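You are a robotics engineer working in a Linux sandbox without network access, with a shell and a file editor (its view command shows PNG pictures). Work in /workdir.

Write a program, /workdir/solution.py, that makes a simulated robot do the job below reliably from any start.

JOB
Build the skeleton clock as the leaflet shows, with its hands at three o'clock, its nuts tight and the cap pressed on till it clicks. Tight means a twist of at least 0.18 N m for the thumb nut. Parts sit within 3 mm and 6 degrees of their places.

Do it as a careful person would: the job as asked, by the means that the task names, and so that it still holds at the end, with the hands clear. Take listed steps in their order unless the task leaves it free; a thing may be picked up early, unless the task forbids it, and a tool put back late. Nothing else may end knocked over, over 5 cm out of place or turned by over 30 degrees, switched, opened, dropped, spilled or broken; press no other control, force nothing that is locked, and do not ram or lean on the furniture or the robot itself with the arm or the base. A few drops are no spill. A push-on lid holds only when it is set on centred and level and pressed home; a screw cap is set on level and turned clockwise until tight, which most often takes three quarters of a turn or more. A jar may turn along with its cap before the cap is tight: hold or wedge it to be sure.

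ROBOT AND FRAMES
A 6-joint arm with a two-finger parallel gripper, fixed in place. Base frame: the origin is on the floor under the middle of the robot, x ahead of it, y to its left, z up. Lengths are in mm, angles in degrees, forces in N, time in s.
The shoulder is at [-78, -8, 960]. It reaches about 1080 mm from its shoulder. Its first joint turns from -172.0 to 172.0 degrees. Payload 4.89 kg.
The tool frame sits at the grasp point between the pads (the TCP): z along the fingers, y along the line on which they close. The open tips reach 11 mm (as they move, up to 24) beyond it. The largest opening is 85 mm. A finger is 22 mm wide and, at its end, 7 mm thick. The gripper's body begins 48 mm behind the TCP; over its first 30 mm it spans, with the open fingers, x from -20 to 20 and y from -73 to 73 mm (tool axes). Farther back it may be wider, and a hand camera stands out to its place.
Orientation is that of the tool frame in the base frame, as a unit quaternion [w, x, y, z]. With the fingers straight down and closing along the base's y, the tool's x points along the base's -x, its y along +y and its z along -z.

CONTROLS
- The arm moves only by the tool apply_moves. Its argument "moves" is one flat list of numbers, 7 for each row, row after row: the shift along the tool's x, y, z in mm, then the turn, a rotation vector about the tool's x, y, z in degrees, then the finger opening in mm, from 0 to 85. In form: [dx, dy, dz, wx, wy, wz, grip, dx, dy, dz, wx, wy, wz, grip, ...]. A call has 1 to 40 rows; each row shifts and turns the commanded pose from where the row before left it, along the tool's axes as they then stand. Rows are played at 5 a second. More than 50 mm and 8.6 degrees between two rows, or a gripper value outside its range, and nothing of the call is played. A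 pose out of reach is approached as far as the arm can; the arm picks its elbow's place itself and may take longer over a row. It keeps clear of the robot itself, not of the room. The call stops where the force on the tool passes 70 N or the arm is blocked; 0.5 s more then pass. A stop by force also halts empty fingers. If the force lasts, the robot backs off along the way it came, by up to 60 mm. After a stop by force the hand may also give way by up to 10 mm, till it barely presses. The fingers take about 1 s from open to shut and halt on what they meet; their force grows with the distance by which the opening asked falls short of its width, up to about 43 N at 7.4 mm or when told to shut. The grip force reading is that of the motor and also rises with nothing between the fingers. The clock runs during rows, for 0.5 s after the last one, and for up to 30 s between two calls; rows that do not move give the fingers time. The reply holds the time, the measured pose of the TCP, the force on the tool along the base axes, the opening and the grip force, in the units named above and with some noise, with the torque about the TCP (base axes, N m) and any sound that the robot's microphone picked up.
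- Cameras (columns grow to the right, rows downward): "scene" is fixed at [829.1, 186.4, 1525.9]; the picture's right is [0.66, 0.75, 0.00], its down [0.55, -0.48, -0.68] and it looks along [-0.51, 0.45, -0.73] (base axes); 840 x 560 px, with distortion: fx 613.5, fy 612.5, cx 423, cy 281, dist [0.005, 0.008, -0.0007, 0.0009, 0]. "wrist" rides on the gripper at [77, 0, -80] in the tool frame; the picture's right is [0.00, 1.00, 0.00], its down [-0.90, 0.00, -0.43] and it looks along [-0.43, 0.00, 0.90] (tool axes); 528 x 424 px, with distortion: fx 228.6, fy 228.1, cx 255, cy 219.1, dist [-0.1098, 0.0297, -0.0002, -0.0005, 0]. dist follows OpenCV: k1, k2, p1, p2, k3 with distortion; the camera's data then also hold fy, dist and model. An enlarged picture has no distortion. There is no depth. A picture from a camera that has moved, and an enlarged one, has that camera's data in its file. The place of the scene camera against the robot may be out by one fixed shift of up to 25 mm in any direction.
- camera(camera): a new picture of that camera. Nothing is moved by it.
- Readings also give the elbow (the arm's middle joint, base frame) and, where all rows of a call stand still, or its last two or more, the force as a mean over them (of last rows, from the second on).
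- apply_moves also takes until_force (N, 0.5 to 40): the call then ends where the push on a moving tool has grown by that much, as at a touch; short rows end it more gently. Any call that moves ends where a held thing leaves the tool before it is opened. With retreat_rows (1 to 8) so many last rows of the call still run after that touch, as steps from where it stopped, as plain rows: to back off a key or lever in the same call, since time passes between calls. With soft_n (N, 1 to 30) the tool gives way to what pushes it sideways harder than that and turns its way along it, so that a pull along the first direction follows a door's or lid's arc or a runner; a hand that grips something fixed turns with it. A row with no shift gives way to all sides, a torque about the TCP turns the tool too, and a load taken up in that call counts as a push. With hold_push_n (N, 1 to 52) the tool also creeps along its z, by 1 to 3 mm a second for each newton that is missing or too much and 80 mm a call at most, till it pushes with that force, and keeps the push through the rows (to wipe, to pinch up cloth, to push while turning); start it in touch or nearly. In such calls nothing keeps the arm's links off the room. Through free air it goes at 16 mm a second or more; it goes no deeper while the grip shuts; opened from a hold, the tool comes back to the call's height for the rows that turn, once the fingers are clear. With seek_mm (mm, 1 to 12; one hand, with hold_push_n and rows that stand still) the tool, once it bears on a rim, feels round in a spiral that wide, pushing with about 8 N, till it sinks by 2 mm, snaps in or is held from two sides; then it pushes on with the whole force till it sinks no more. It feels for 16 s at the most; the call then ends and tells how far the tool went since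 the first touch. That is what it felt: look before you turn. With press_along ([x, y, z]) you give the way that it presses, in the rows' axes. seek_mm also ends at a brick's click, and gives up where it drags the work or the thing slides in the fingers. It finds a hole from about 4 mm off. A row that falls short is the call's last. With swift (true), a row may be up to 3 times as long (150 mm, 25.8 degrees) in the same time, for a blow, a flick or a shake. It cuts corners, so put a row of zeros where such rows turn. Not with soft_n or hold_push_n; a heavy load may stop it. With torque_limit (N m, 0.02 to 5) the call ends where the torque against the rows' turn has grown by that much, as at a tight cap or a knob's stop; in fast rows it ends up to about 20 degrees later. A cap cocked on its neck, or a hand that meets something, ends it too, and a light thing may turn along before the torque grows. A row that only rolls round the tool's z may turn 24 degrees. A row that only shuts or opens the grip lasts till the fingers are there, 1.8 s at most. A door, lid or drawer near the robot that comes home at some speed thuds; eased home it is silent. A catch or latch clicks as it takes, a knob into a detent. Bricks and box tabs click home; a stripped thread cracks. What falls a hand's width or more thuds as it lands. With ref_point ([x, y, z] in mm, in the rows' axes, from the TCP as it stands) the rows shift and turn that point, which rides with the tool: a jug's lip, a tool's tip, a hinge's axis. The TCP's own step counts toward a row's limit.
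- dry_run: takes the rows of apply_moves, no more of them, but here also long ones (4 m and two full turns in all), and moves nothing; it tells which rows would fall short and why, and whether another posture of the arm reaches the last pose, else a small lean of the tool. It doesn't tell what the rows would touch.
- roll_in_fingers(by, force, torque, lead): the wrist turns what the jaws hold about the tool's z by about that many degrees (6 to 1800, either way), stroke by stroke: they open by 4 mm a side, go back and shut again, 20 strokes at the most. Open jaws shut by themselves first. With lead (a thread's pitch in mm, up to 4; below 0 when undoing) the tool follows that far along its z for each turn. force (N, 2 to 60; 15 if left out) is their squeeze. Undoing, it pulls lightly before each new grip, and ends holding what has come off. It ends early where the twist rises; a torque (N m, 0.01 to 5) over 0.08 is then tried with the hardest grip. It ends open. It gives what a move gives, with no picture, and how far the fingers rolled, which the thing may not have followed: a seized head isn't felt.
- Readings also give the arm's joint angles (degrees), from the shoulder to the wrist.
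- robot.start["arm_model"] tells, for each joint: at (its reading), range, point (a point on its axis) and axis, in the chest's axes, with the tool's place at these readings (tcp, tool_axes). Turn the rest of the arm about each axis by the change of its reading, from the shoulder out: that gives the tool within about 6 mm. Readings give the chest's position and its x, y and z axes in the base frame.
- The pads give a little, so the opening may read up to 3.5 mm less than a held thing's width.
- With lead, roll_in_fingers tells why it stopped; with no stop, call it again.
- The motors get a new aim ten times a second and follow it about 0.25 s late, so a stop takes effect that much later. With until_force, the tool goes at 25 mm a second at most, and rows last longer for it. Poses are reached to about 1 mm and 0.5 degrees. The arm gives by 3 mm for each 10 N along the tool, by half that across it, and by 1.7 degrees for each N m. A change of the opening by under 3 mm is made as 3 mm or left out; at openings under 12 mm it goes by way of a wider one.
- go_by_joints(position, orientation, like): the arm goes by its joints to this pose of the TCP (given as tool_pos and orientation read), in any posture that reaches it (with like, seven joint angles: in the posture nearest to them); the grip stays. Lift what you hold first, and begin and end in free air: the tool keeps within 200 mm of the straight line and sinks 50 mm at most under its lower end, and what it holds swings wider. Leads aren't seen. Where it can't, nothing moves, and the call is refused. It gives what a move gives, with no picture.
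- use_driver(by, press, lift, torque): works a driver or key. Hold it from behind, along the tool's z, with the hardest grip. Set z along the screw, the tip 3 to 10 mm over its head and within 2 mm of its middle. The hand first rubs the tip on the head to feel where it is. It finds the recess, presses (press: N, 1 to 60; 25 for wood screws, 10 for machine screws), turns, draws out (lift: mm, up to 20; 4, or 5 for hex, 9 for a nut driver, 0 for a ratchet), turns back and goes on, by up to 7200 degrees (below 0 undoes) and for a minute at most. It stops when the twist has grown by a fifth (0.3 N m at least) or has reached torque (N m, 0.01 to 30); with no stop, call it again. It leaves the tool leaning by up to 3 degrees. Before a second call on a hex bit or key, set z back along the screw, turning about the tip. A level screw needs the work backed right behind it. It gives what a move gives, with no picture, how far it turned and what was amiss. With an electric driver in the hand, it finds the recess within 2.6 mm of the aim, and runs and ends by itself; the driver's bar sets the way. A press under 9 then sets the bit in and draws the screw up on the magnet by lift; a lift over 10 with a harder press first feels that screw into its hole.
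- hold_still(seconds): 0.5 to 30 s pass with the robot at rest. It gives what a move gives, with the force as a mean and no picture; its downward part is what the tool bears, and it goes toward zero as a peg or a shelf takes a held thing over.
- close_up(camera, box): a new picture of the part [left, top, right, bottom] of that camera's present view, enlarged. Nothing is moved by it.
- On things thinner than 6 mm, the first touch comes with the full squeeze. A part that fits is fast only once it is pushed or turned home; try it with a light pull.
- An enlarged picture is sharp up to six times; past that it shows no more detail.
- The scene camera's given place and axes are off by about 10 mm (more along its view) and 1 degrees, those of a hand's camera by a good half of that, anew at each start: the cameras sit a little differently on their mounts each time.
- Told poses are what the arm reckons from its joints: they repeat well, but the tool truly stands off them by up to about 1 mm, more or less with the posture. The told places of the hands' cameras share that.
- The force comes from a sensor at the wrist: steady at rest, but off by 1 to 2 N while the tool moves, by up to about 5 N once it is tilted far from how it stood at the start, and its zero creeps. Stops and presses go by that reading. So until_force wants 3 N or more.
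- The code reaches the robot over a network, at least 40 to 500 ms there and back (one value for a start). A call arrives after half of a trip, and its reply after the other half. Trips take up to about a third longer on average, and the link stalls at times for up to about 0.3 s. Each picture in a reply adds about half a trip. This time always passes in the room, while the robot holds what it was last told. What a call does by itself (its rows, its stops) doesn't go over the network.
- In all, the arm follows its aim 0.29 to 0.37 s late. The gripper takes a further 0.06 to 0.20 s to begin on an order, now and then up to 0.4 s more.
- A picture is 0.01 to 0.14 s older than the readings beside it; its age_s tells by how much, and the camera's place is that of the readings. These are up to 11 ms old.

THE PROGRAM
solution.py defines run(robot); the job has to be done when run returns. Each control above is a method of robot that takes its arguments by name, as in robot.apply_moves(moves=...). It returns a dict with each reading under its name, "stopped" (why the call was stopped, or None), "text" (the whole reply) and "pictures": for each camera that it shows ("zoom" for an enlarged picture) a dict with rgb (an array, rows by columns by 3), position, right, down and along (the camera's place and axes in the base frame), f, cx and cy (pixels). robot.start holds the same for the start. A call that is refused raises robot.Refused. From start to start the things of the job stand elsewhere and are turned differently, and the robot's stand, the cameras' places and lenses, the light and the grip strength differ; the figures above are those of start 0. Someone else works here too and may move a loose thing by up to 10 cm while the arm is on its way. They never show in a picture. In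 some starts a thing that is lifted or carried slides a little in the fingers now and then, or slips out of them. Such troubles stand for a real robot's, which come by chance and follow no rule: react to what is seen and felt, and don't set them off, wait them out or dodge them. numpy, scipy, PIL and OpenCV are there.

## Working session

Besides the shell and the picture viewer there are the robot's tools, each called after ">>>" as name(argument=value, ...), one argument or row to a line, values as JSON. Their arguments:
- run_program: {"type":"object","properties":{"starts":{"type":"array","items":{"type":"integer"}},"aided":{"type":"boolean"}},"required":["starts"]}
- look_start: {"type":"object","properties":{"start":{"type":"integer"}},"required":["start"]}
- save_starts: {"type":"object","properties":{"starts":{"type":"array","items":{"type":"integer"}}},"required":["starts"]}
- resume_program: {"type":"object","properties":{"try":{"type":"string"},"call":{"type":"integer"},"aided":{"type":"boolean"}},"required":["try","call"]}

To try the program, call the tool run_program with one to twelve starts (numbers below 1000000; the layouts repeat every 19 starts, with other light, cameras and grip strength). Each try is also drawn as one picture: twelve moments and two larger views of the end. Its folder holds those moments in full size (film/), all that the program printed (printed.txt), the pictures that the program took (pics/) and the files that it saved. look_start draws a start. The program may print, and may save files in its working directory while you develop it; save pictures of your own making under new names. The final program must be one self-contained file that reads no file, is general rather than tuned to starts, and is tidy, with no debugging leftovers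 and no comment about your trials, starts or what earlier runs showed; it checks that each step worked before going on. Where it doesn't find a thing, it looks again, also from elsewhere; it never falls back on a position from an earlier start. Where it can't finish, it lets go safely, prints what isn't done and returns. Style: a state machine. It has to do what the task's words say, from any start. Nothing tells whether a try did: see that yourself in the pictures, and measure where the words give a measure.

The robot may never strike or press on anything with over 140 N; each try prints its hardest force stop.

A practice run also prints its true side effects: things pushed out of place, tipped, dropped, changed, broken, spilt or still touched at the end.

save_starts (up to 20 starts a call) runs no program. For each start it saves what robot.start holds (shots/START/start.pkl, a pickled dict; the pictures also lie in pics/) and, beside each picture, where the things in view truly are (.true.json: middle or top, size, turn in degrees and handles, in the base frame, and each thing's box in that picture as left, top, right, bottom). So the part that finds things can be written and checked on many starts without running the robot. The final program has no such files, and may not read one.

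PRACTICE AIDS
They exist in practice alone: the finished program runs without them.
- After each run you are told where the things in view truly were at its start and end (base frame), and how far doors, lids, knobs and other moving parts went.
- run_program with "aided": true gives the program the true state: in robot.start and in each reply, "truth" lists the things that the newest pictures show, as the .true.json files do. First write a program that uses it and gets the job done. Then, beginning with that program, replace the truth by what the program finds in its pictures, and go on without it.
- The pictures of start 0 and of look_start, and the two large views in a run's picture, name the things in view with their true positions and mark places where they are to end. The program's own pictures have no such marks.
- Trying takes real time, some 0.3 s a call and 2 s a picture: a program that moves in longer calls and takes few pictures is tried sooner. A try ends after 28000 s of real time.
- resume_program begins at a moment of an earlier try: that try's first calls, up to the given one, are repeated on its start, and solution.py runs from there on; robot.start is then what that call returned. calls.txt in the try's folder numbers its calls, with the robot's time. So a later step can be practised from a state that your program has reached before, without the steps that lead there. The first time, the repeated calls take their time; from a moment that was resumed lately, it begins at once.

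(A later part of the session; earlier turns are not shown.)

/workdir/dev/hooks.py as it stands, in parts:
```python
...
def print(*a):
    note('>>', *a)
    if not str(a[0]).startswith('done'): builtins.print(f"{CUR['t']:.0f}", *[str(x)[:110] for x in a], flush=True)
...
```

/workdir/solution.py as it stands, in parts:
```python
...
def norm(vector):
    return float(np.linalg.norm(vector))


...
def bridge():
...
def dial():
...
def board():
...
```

```bash
cd /workdir && cat > /tmp/chk.py <<'EOF'
import numpy as np
# board(x,y,yaw), copper, steel, brass, bridge(+yaw), dial(+yaw), hour(+yaw), minute(+yaw), bell, cap, nuts
D={
73:((667,269,-49),(605,232),(638,219),(649,253),(648,253,-49),(649,253,-48),(659,241,-141),(667,268,-49),(730,325),(649,253),[(704,191),(730,324),(594,315)]),
74:((246,845,-165),(242,916),(215,893),(240,868),(240,867,15),(240,868,-165),(226,864,105),(247,845,-166),(268,764),(240,868),[(321,889),(160,847),(267,763)]),
75:((818,243,-39),(763,197),(797,188),(802,224),(802,224,-39),(803,224,-39),(814,215,-129),(817,242,-39),(870,307),(803,224),[(870,308),(738,276),(867,172)]),
76:((372,747,-5),(352,679),(385,690),(370,723),(370,723,-5),(370,722,-5),(385,722,-95),(372,747,-5),(379,831),(370,723),[(452,716),(379,830),(287,730)]),
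77:((740,366,-37),(686,318),(721,311),(725,347),(725,346,-37),(725,346,-37),(737,338,-126),(740,365,-38),(790,432),(725,347),[(792,296),(659,397),(791,433)]),
78:((782,322,-40),(727,277),(760,268),(767,303),(767,303,-40),(766,303,-40),(778,294,-129),(782,322,-40),(836,386),(767,303),[(703,356),(830,250),(836,386)]),
79:((353,671,1),(341,601),(372,616),(354,647),(353,647,1),(354,647,1),(369,647,-89),(354,670,1),(352,755),(354,647),[(271,645),(352,755),(437,648)]),
80:((865,355,-138),(828,415),(814,383),(849,373),(849,373,43),(849,372,-138),(838,362,132),(864,354,-138),(922,293),(849,372),[(787,316),(910,428),(922,293)]),
81:((680,324,137),(738,366),(704,376),(697,341),(697,342,-43),(696,341,137),(685,352,47),(680,323,137),(623,263),(696,341),[(623,263),(636,398),(757,285)]),
82:((847,323,-127),(799,376),(792,342),(828,338),(828,338,53),(828,338,-127),(819,326,143),(847,324,-127),(915,272),(828,338),[(878,404),(914,273),(778,272)]),
83:((360,736,-7),(338,669),(372,679),(357,713),(357,713,-7),(357,712,-7),(372,710,-98),(360,736,-7),(371,820),(357,712),[(370,819),(275,722),(440,702)]),
84:((762,432,-48),(700,396),(732,382),(744,416),(743,416,-48),(744,416,-49),(754,406,-137),(761,433,-47),(824,488),(744,416),[(824,488),(799,354),(689,479)]),
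}
names='copper steel brass bridge dial hour minute bell cap nutL nutB nutR'.split()
A=[];Y=[]
for s,v in D.items():
    b=np.array(v[0][:2]);a=np.radians(v[0][2]);R=np.array([[np.cos(a),np.sin(a)],[-np.sin(a),np.cos(a)]])
    p=[R@(np.array(q[:2])-b) for q in v[1:10]]+sorted([R@(np.array(q)-b) for q in v[10]],key=lambda q:q[0])
    A.append(p)
    w=lambda x,m=360:(x+m/2)%m-m/2
    Y.append([w(v[4][2]-v[0][2],180),w(v[5][2]-v[0][2]),w(v[6][2]-v[0][2]+90),w(v[7][2]-v[0][2])])
A=np.array(A);M=np.median(A,0)
for i,n in enumerate(names):print(n,M[i].round(1),'max dev',np.linalg.norm(A[:,i]-M[i],axis=1).max().round(1))
print('yaw errors bridge,dial,hour,minute',np.abs(Y).max(0))
EOF
python3 /tmp/chk.py; cmp solution.py runs/038_start84/solution.py && echo same; grep -n -i -E "click|snap|0\.18|TIGHT" solution.py | head -40
```

```text
copper [-13.7 -70. ] max dev 1.4
steel [ 17.9 -55.3] max dev 1.3
brass [ -0.2 -24.1] max dev 0.9
bridge [ -0.2 -24.2] max dev 1.4
dial [  0.  -24.1] max dev 1.0
hour [ 15.  -24.1] max dev 1.3
minute [ 0. -0.] max dev 1.4
bell [-0. 84.] max dev 1.5
cap [  0.  -24.1] max dev 0.9
nutL [-82.9 -24.2] max dev 1.6
nutB [-0.2 83.6] max dev 1.5
nutR [ 82.9 -24.2] max dev 1.6
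yaw errors bridge,dial,hour,minute [1. 1. 2. 1.]
same
901:        self.robot, self.load, self.snapped = robot, None, False
910:        self.snapped |= any(sound in str(reply.get("heard")) for sound in ("snap", "click"))
1326:    def tightness(way):
1333:    way, options = min(around(40, count=16), key=tightness), []
1342:    if cost + tightness(way) == math.inf:
1502:TIGHT = 0.18            # N m
1530:    TIGHTEN = auto()
1548:    tight: bool = False
1680:        return rate(BOARD, self.board, [view]) > (0.18 if self.arm.load else 0.3)
1928:        self.now, arm.snapped = Progress(self.now.setbacks, spin), False
1987:                return State.TIGHTEN
1990:    def tighten(self):
2000:                if sum(twist > TIGHT + margin for twist in twists) >= 3:
2001:                    self.now.tight = True
2004:        raise Trouble("the nut does not get tight")
2026:            if arm.snapped or arm.force[2] > HARDEST_PRESS:
2043:        secured = self.arm.snapped if step.model is CAP else now.tight or step.model is not NUT
```

View /workdir/runs/038_start79/film.png

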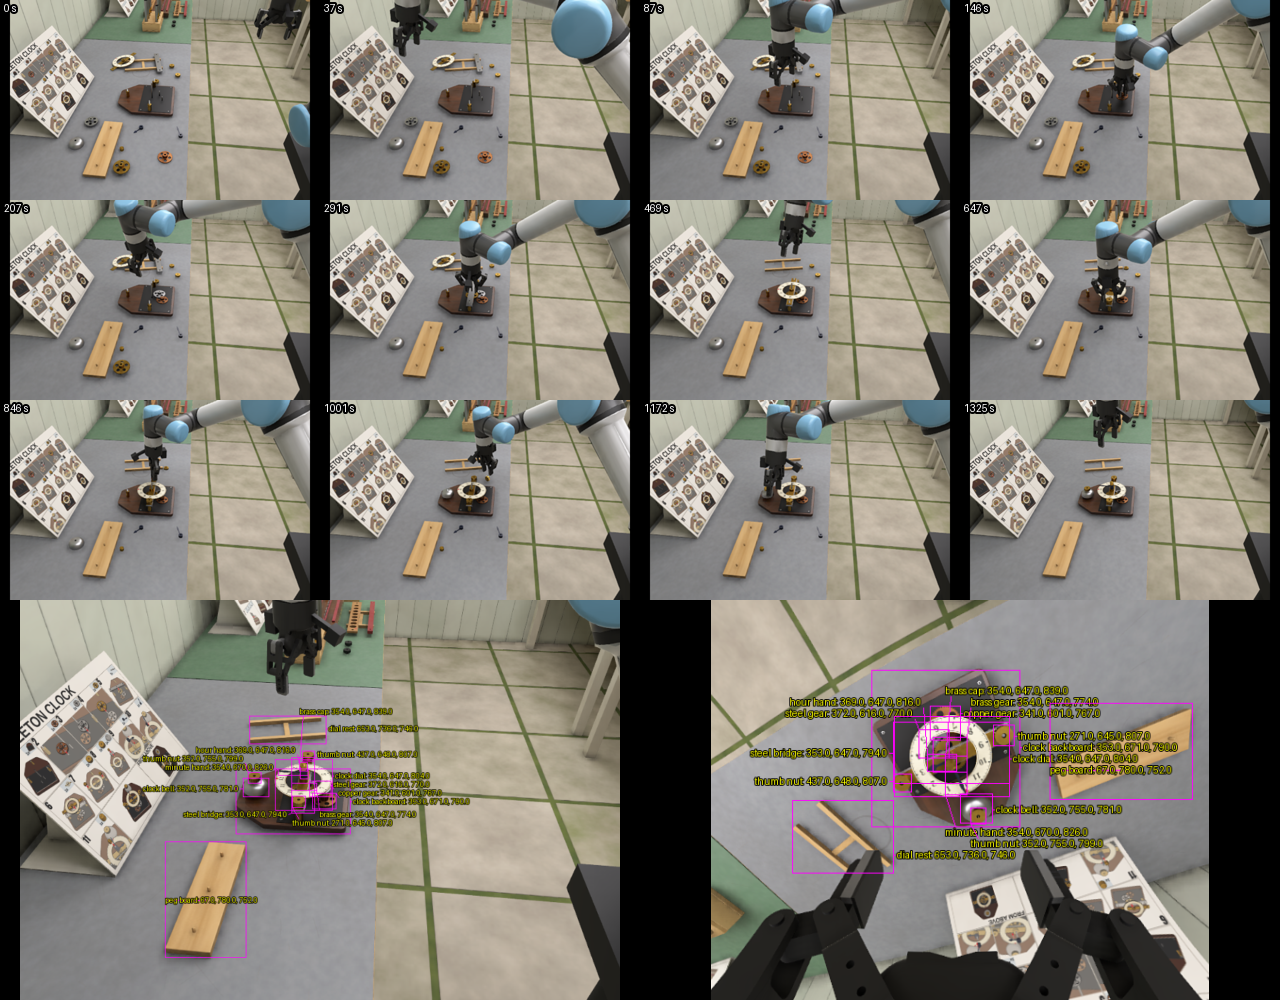

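View /workdir/runs/038_start81/film.png

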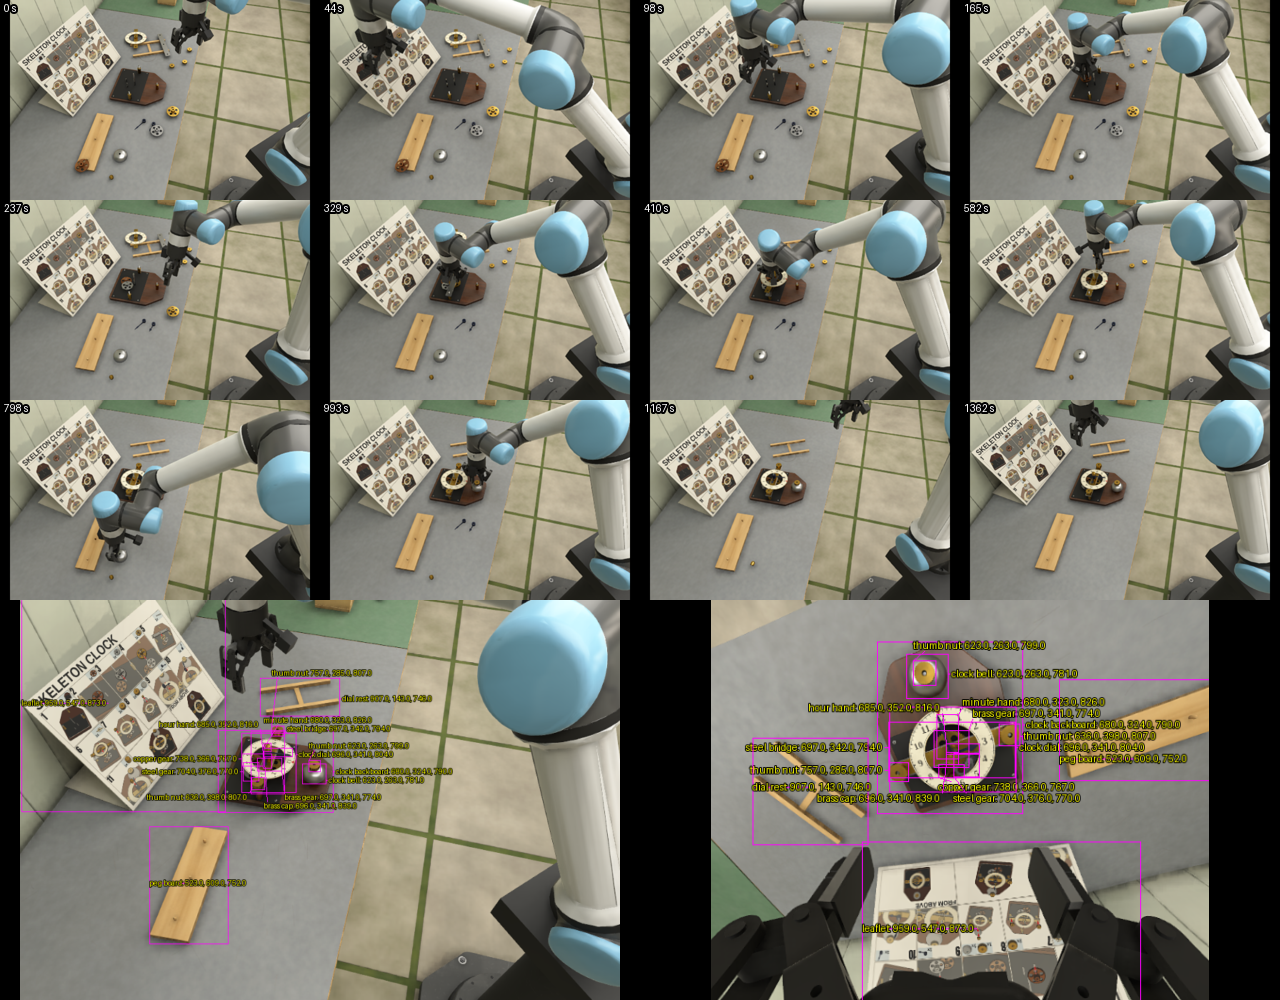

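```bash
cd /workdir && grep -n -A14 "^def bridge\|^BRIDGE" solution.py | head -50; ls runs/038_start84/pics | tail -6
python3 - <<'EOF'
import glob
from PIL import Image, ImageDraw
ims=[]
for s in range(73,85):
    d=glob.glob(f'/workdir/runs/03[78]_start{s}/pics')[0]
    f=sorted(glob.glob(d+'/*zoom*.png'))[-1]
    im=Image.open(f).convert('RGB'); im.thumbnail((400,330)); ImageDraw.Draw(im).text((4,4),str(s),fill=(255,255,0)); ims.append(im)
M=Image.new('RGB',(1600,990))
for i,im in enumerate(ims):M.paste(im,(i%4*400,i//4*330))
M.save('/tmp/ends.png')
EOF
grep -n -i -E "#.*(trial|try |tries|run [0-9]|start [0-9]|earlier|debug|todo)|open\(|pickle|truth|imwrite|\.save\(" solution.py; sed -n 1,25p solution.py; sed -n 2060,2102p solution.py
```

```text
270:def bridge():
271-    holes = [circle(3.4, 6, (x, 0)) for x in (0, -83, 83)]
272-    corners = rectangle(96, 13)
273-    return Model("bridge", "steel", [("bore", (0, 0, 6)), ("bore", (83, 0, 6))],
274-                 grid((-65, -40, -15, 15, 40, 65), (-7, 7), [6]),
275-                 np.vstack([*holes, outline(corners, 6, 5), outline(corners, 0, 10, FACING)]),
276-                 slab(corners, 6), symmetry=180, max_tilt=20, width=26, tip_height=-3)
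277-
278-
279-def dial():
280-    bar = outline(rectangle(95, 11), 3, 4)
281-    reach = np.linalg.norm(bar[:, :2], axis=1)
282-    bar = bar[(reach > 64) | ((reach > 14) & (reach < 37))]
283-    edges = [circle(3.2, 14), circle(10, 14), circle(39, 5.2), circle(62, 5.2), bar,
284-             circle(3.4, 3, (-83, 0)), circle(3.4, 3, (83, 0))]
672_zoom.json
672_zoom.png
675_zoom.json
675_zoom.png
676_zoom.json
676_zoom.png
1503:TWIST_MARGINS = (0.05, 0.03, 0.02, 0.01, 0)                 # for the sensor's noise, try by try
"""Builds the skeleton clock of the leaflet and sets its hands to three o'clock.

Parts are found with the wrist camera by fitting edge models to its pictures, measured again
in the fingers, fed onto their pins under a force guard and checked before the next step.
Lengths are in mm and angles in degrees; a pose is a 4 x 4 matrix in the base frame.
"""
import itertools
import math
from contextlib import suppress
from dataclasses import dataclass, field
from enum import Enum, auto
from functools import cache, cached_property

import cv2
import numpy as np
from scipy.ndimage import maximum_filter1d
from scipy.optimize import least_squares
from scipy.spatial import ConvexHull
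from scipy.spatial.transform import Rotation

# --------------------------------------------------------------------------- geometry

UP = np.array([0.0, 0.0, 1.0])


    def recover(self):
        arm = self.arm
        if not self.calibrated:
            self.board = None
            return State.FIND_BOARD
        if arm.load:
            return State.SET_ASIDE if arm.load.model.upright else State.ALIGN
        if arm.grip == SHUT:
            arm.set_grip(open_width(self.step.model))
        return State.SURVEY if self.target else State.VERIFY

    def inspect(self):
        """Looks whether the hands still tell the time, and draws the hand back."""
        with suppress(*self.troubles):
            views = self.look_closely(DIAL, self.board @ shift(z=70), 5)
            self.glance_at_board()
            for step in STEPS:
                if step.model in (HOUR_HAND, MINUTE_HAND):
                    seat = step.pose(self.board, step.seat, step.spins[0])
                    found = threaded(step.model, views, seat, 1)
                    if abs(heading((inverse(seat) @ found.pose)[:3, 0])) > 6:
                        print("not done:", step.name)
            self.move(viewpoint(self.board[:3, 3], 380), WIDE_OPEN)
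        return State.DONE

    def give_up(self):
        """Puts down what is held and draws the hand back."""
        arm = self.arm
        print("not done:", ", ".join(step.name for step in STEPS[len(self.fitted):]))
        with suppress(*self.troubles):
            if arm.load:
                self.set_aside()
        with suppress(*self.troubles):
            if arm.load:
                arm.lower(self.height_of_part(), force=5)
            if arm.grip == SHUT:
                arm.let_go(open_width(self.step.model))
            self.move(raised(arm.aim, 80))
        return State.DONE


def run(robot):
    Builder(robot).run()
```

View /tmp/ends.png

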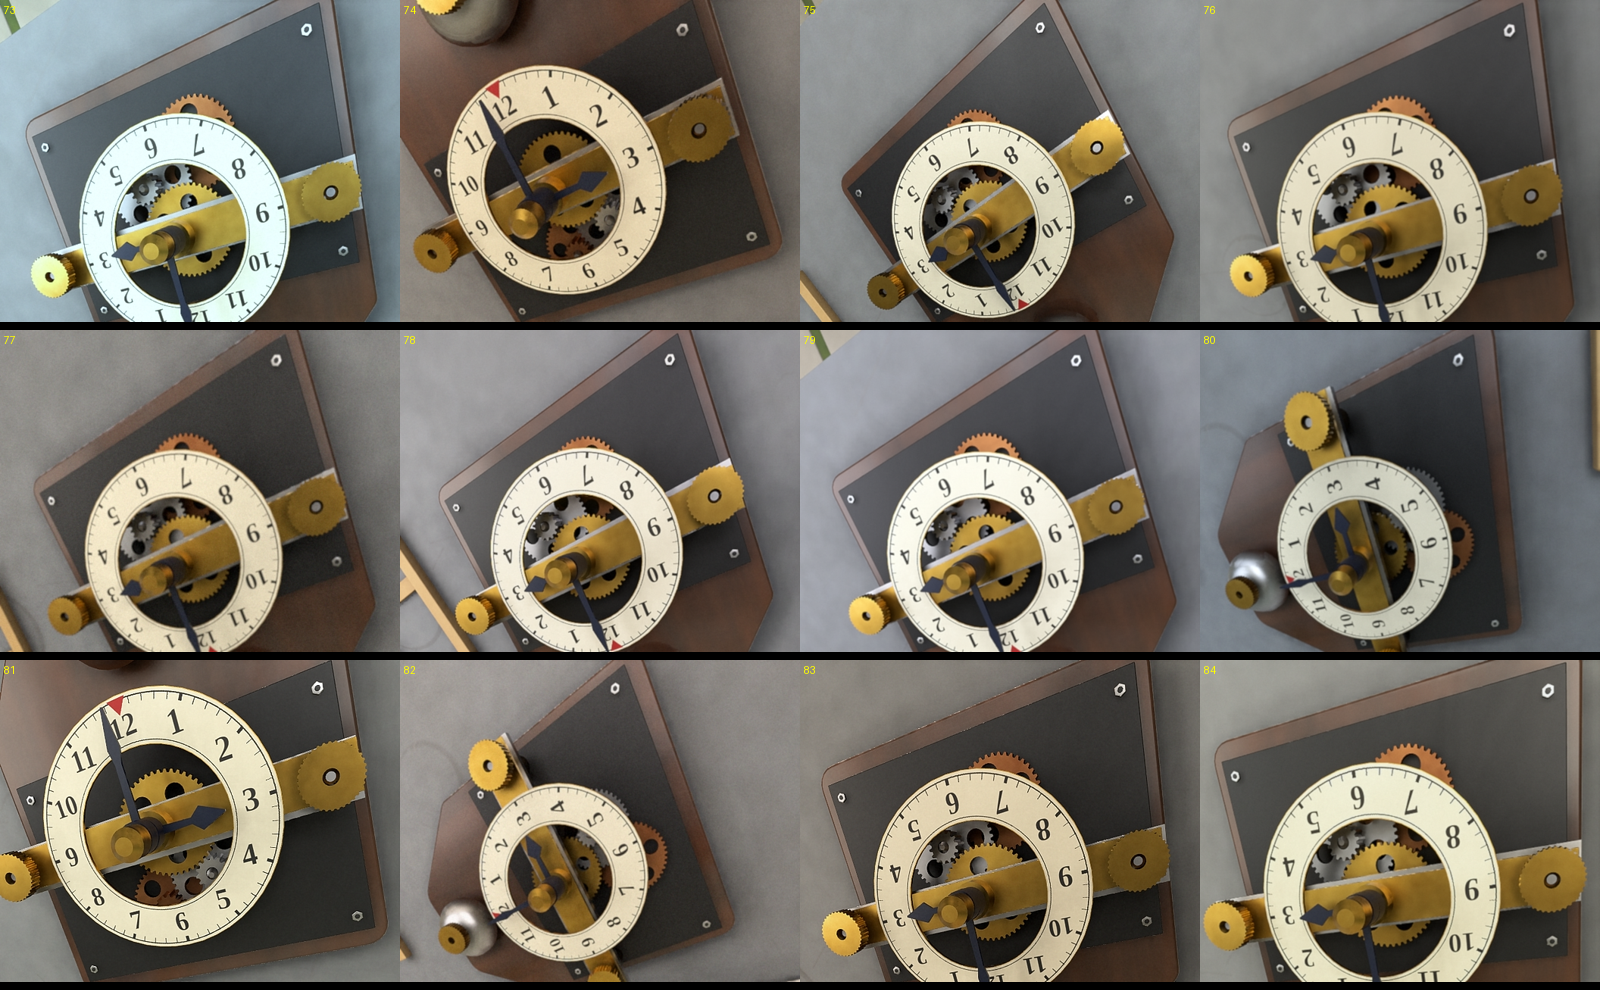

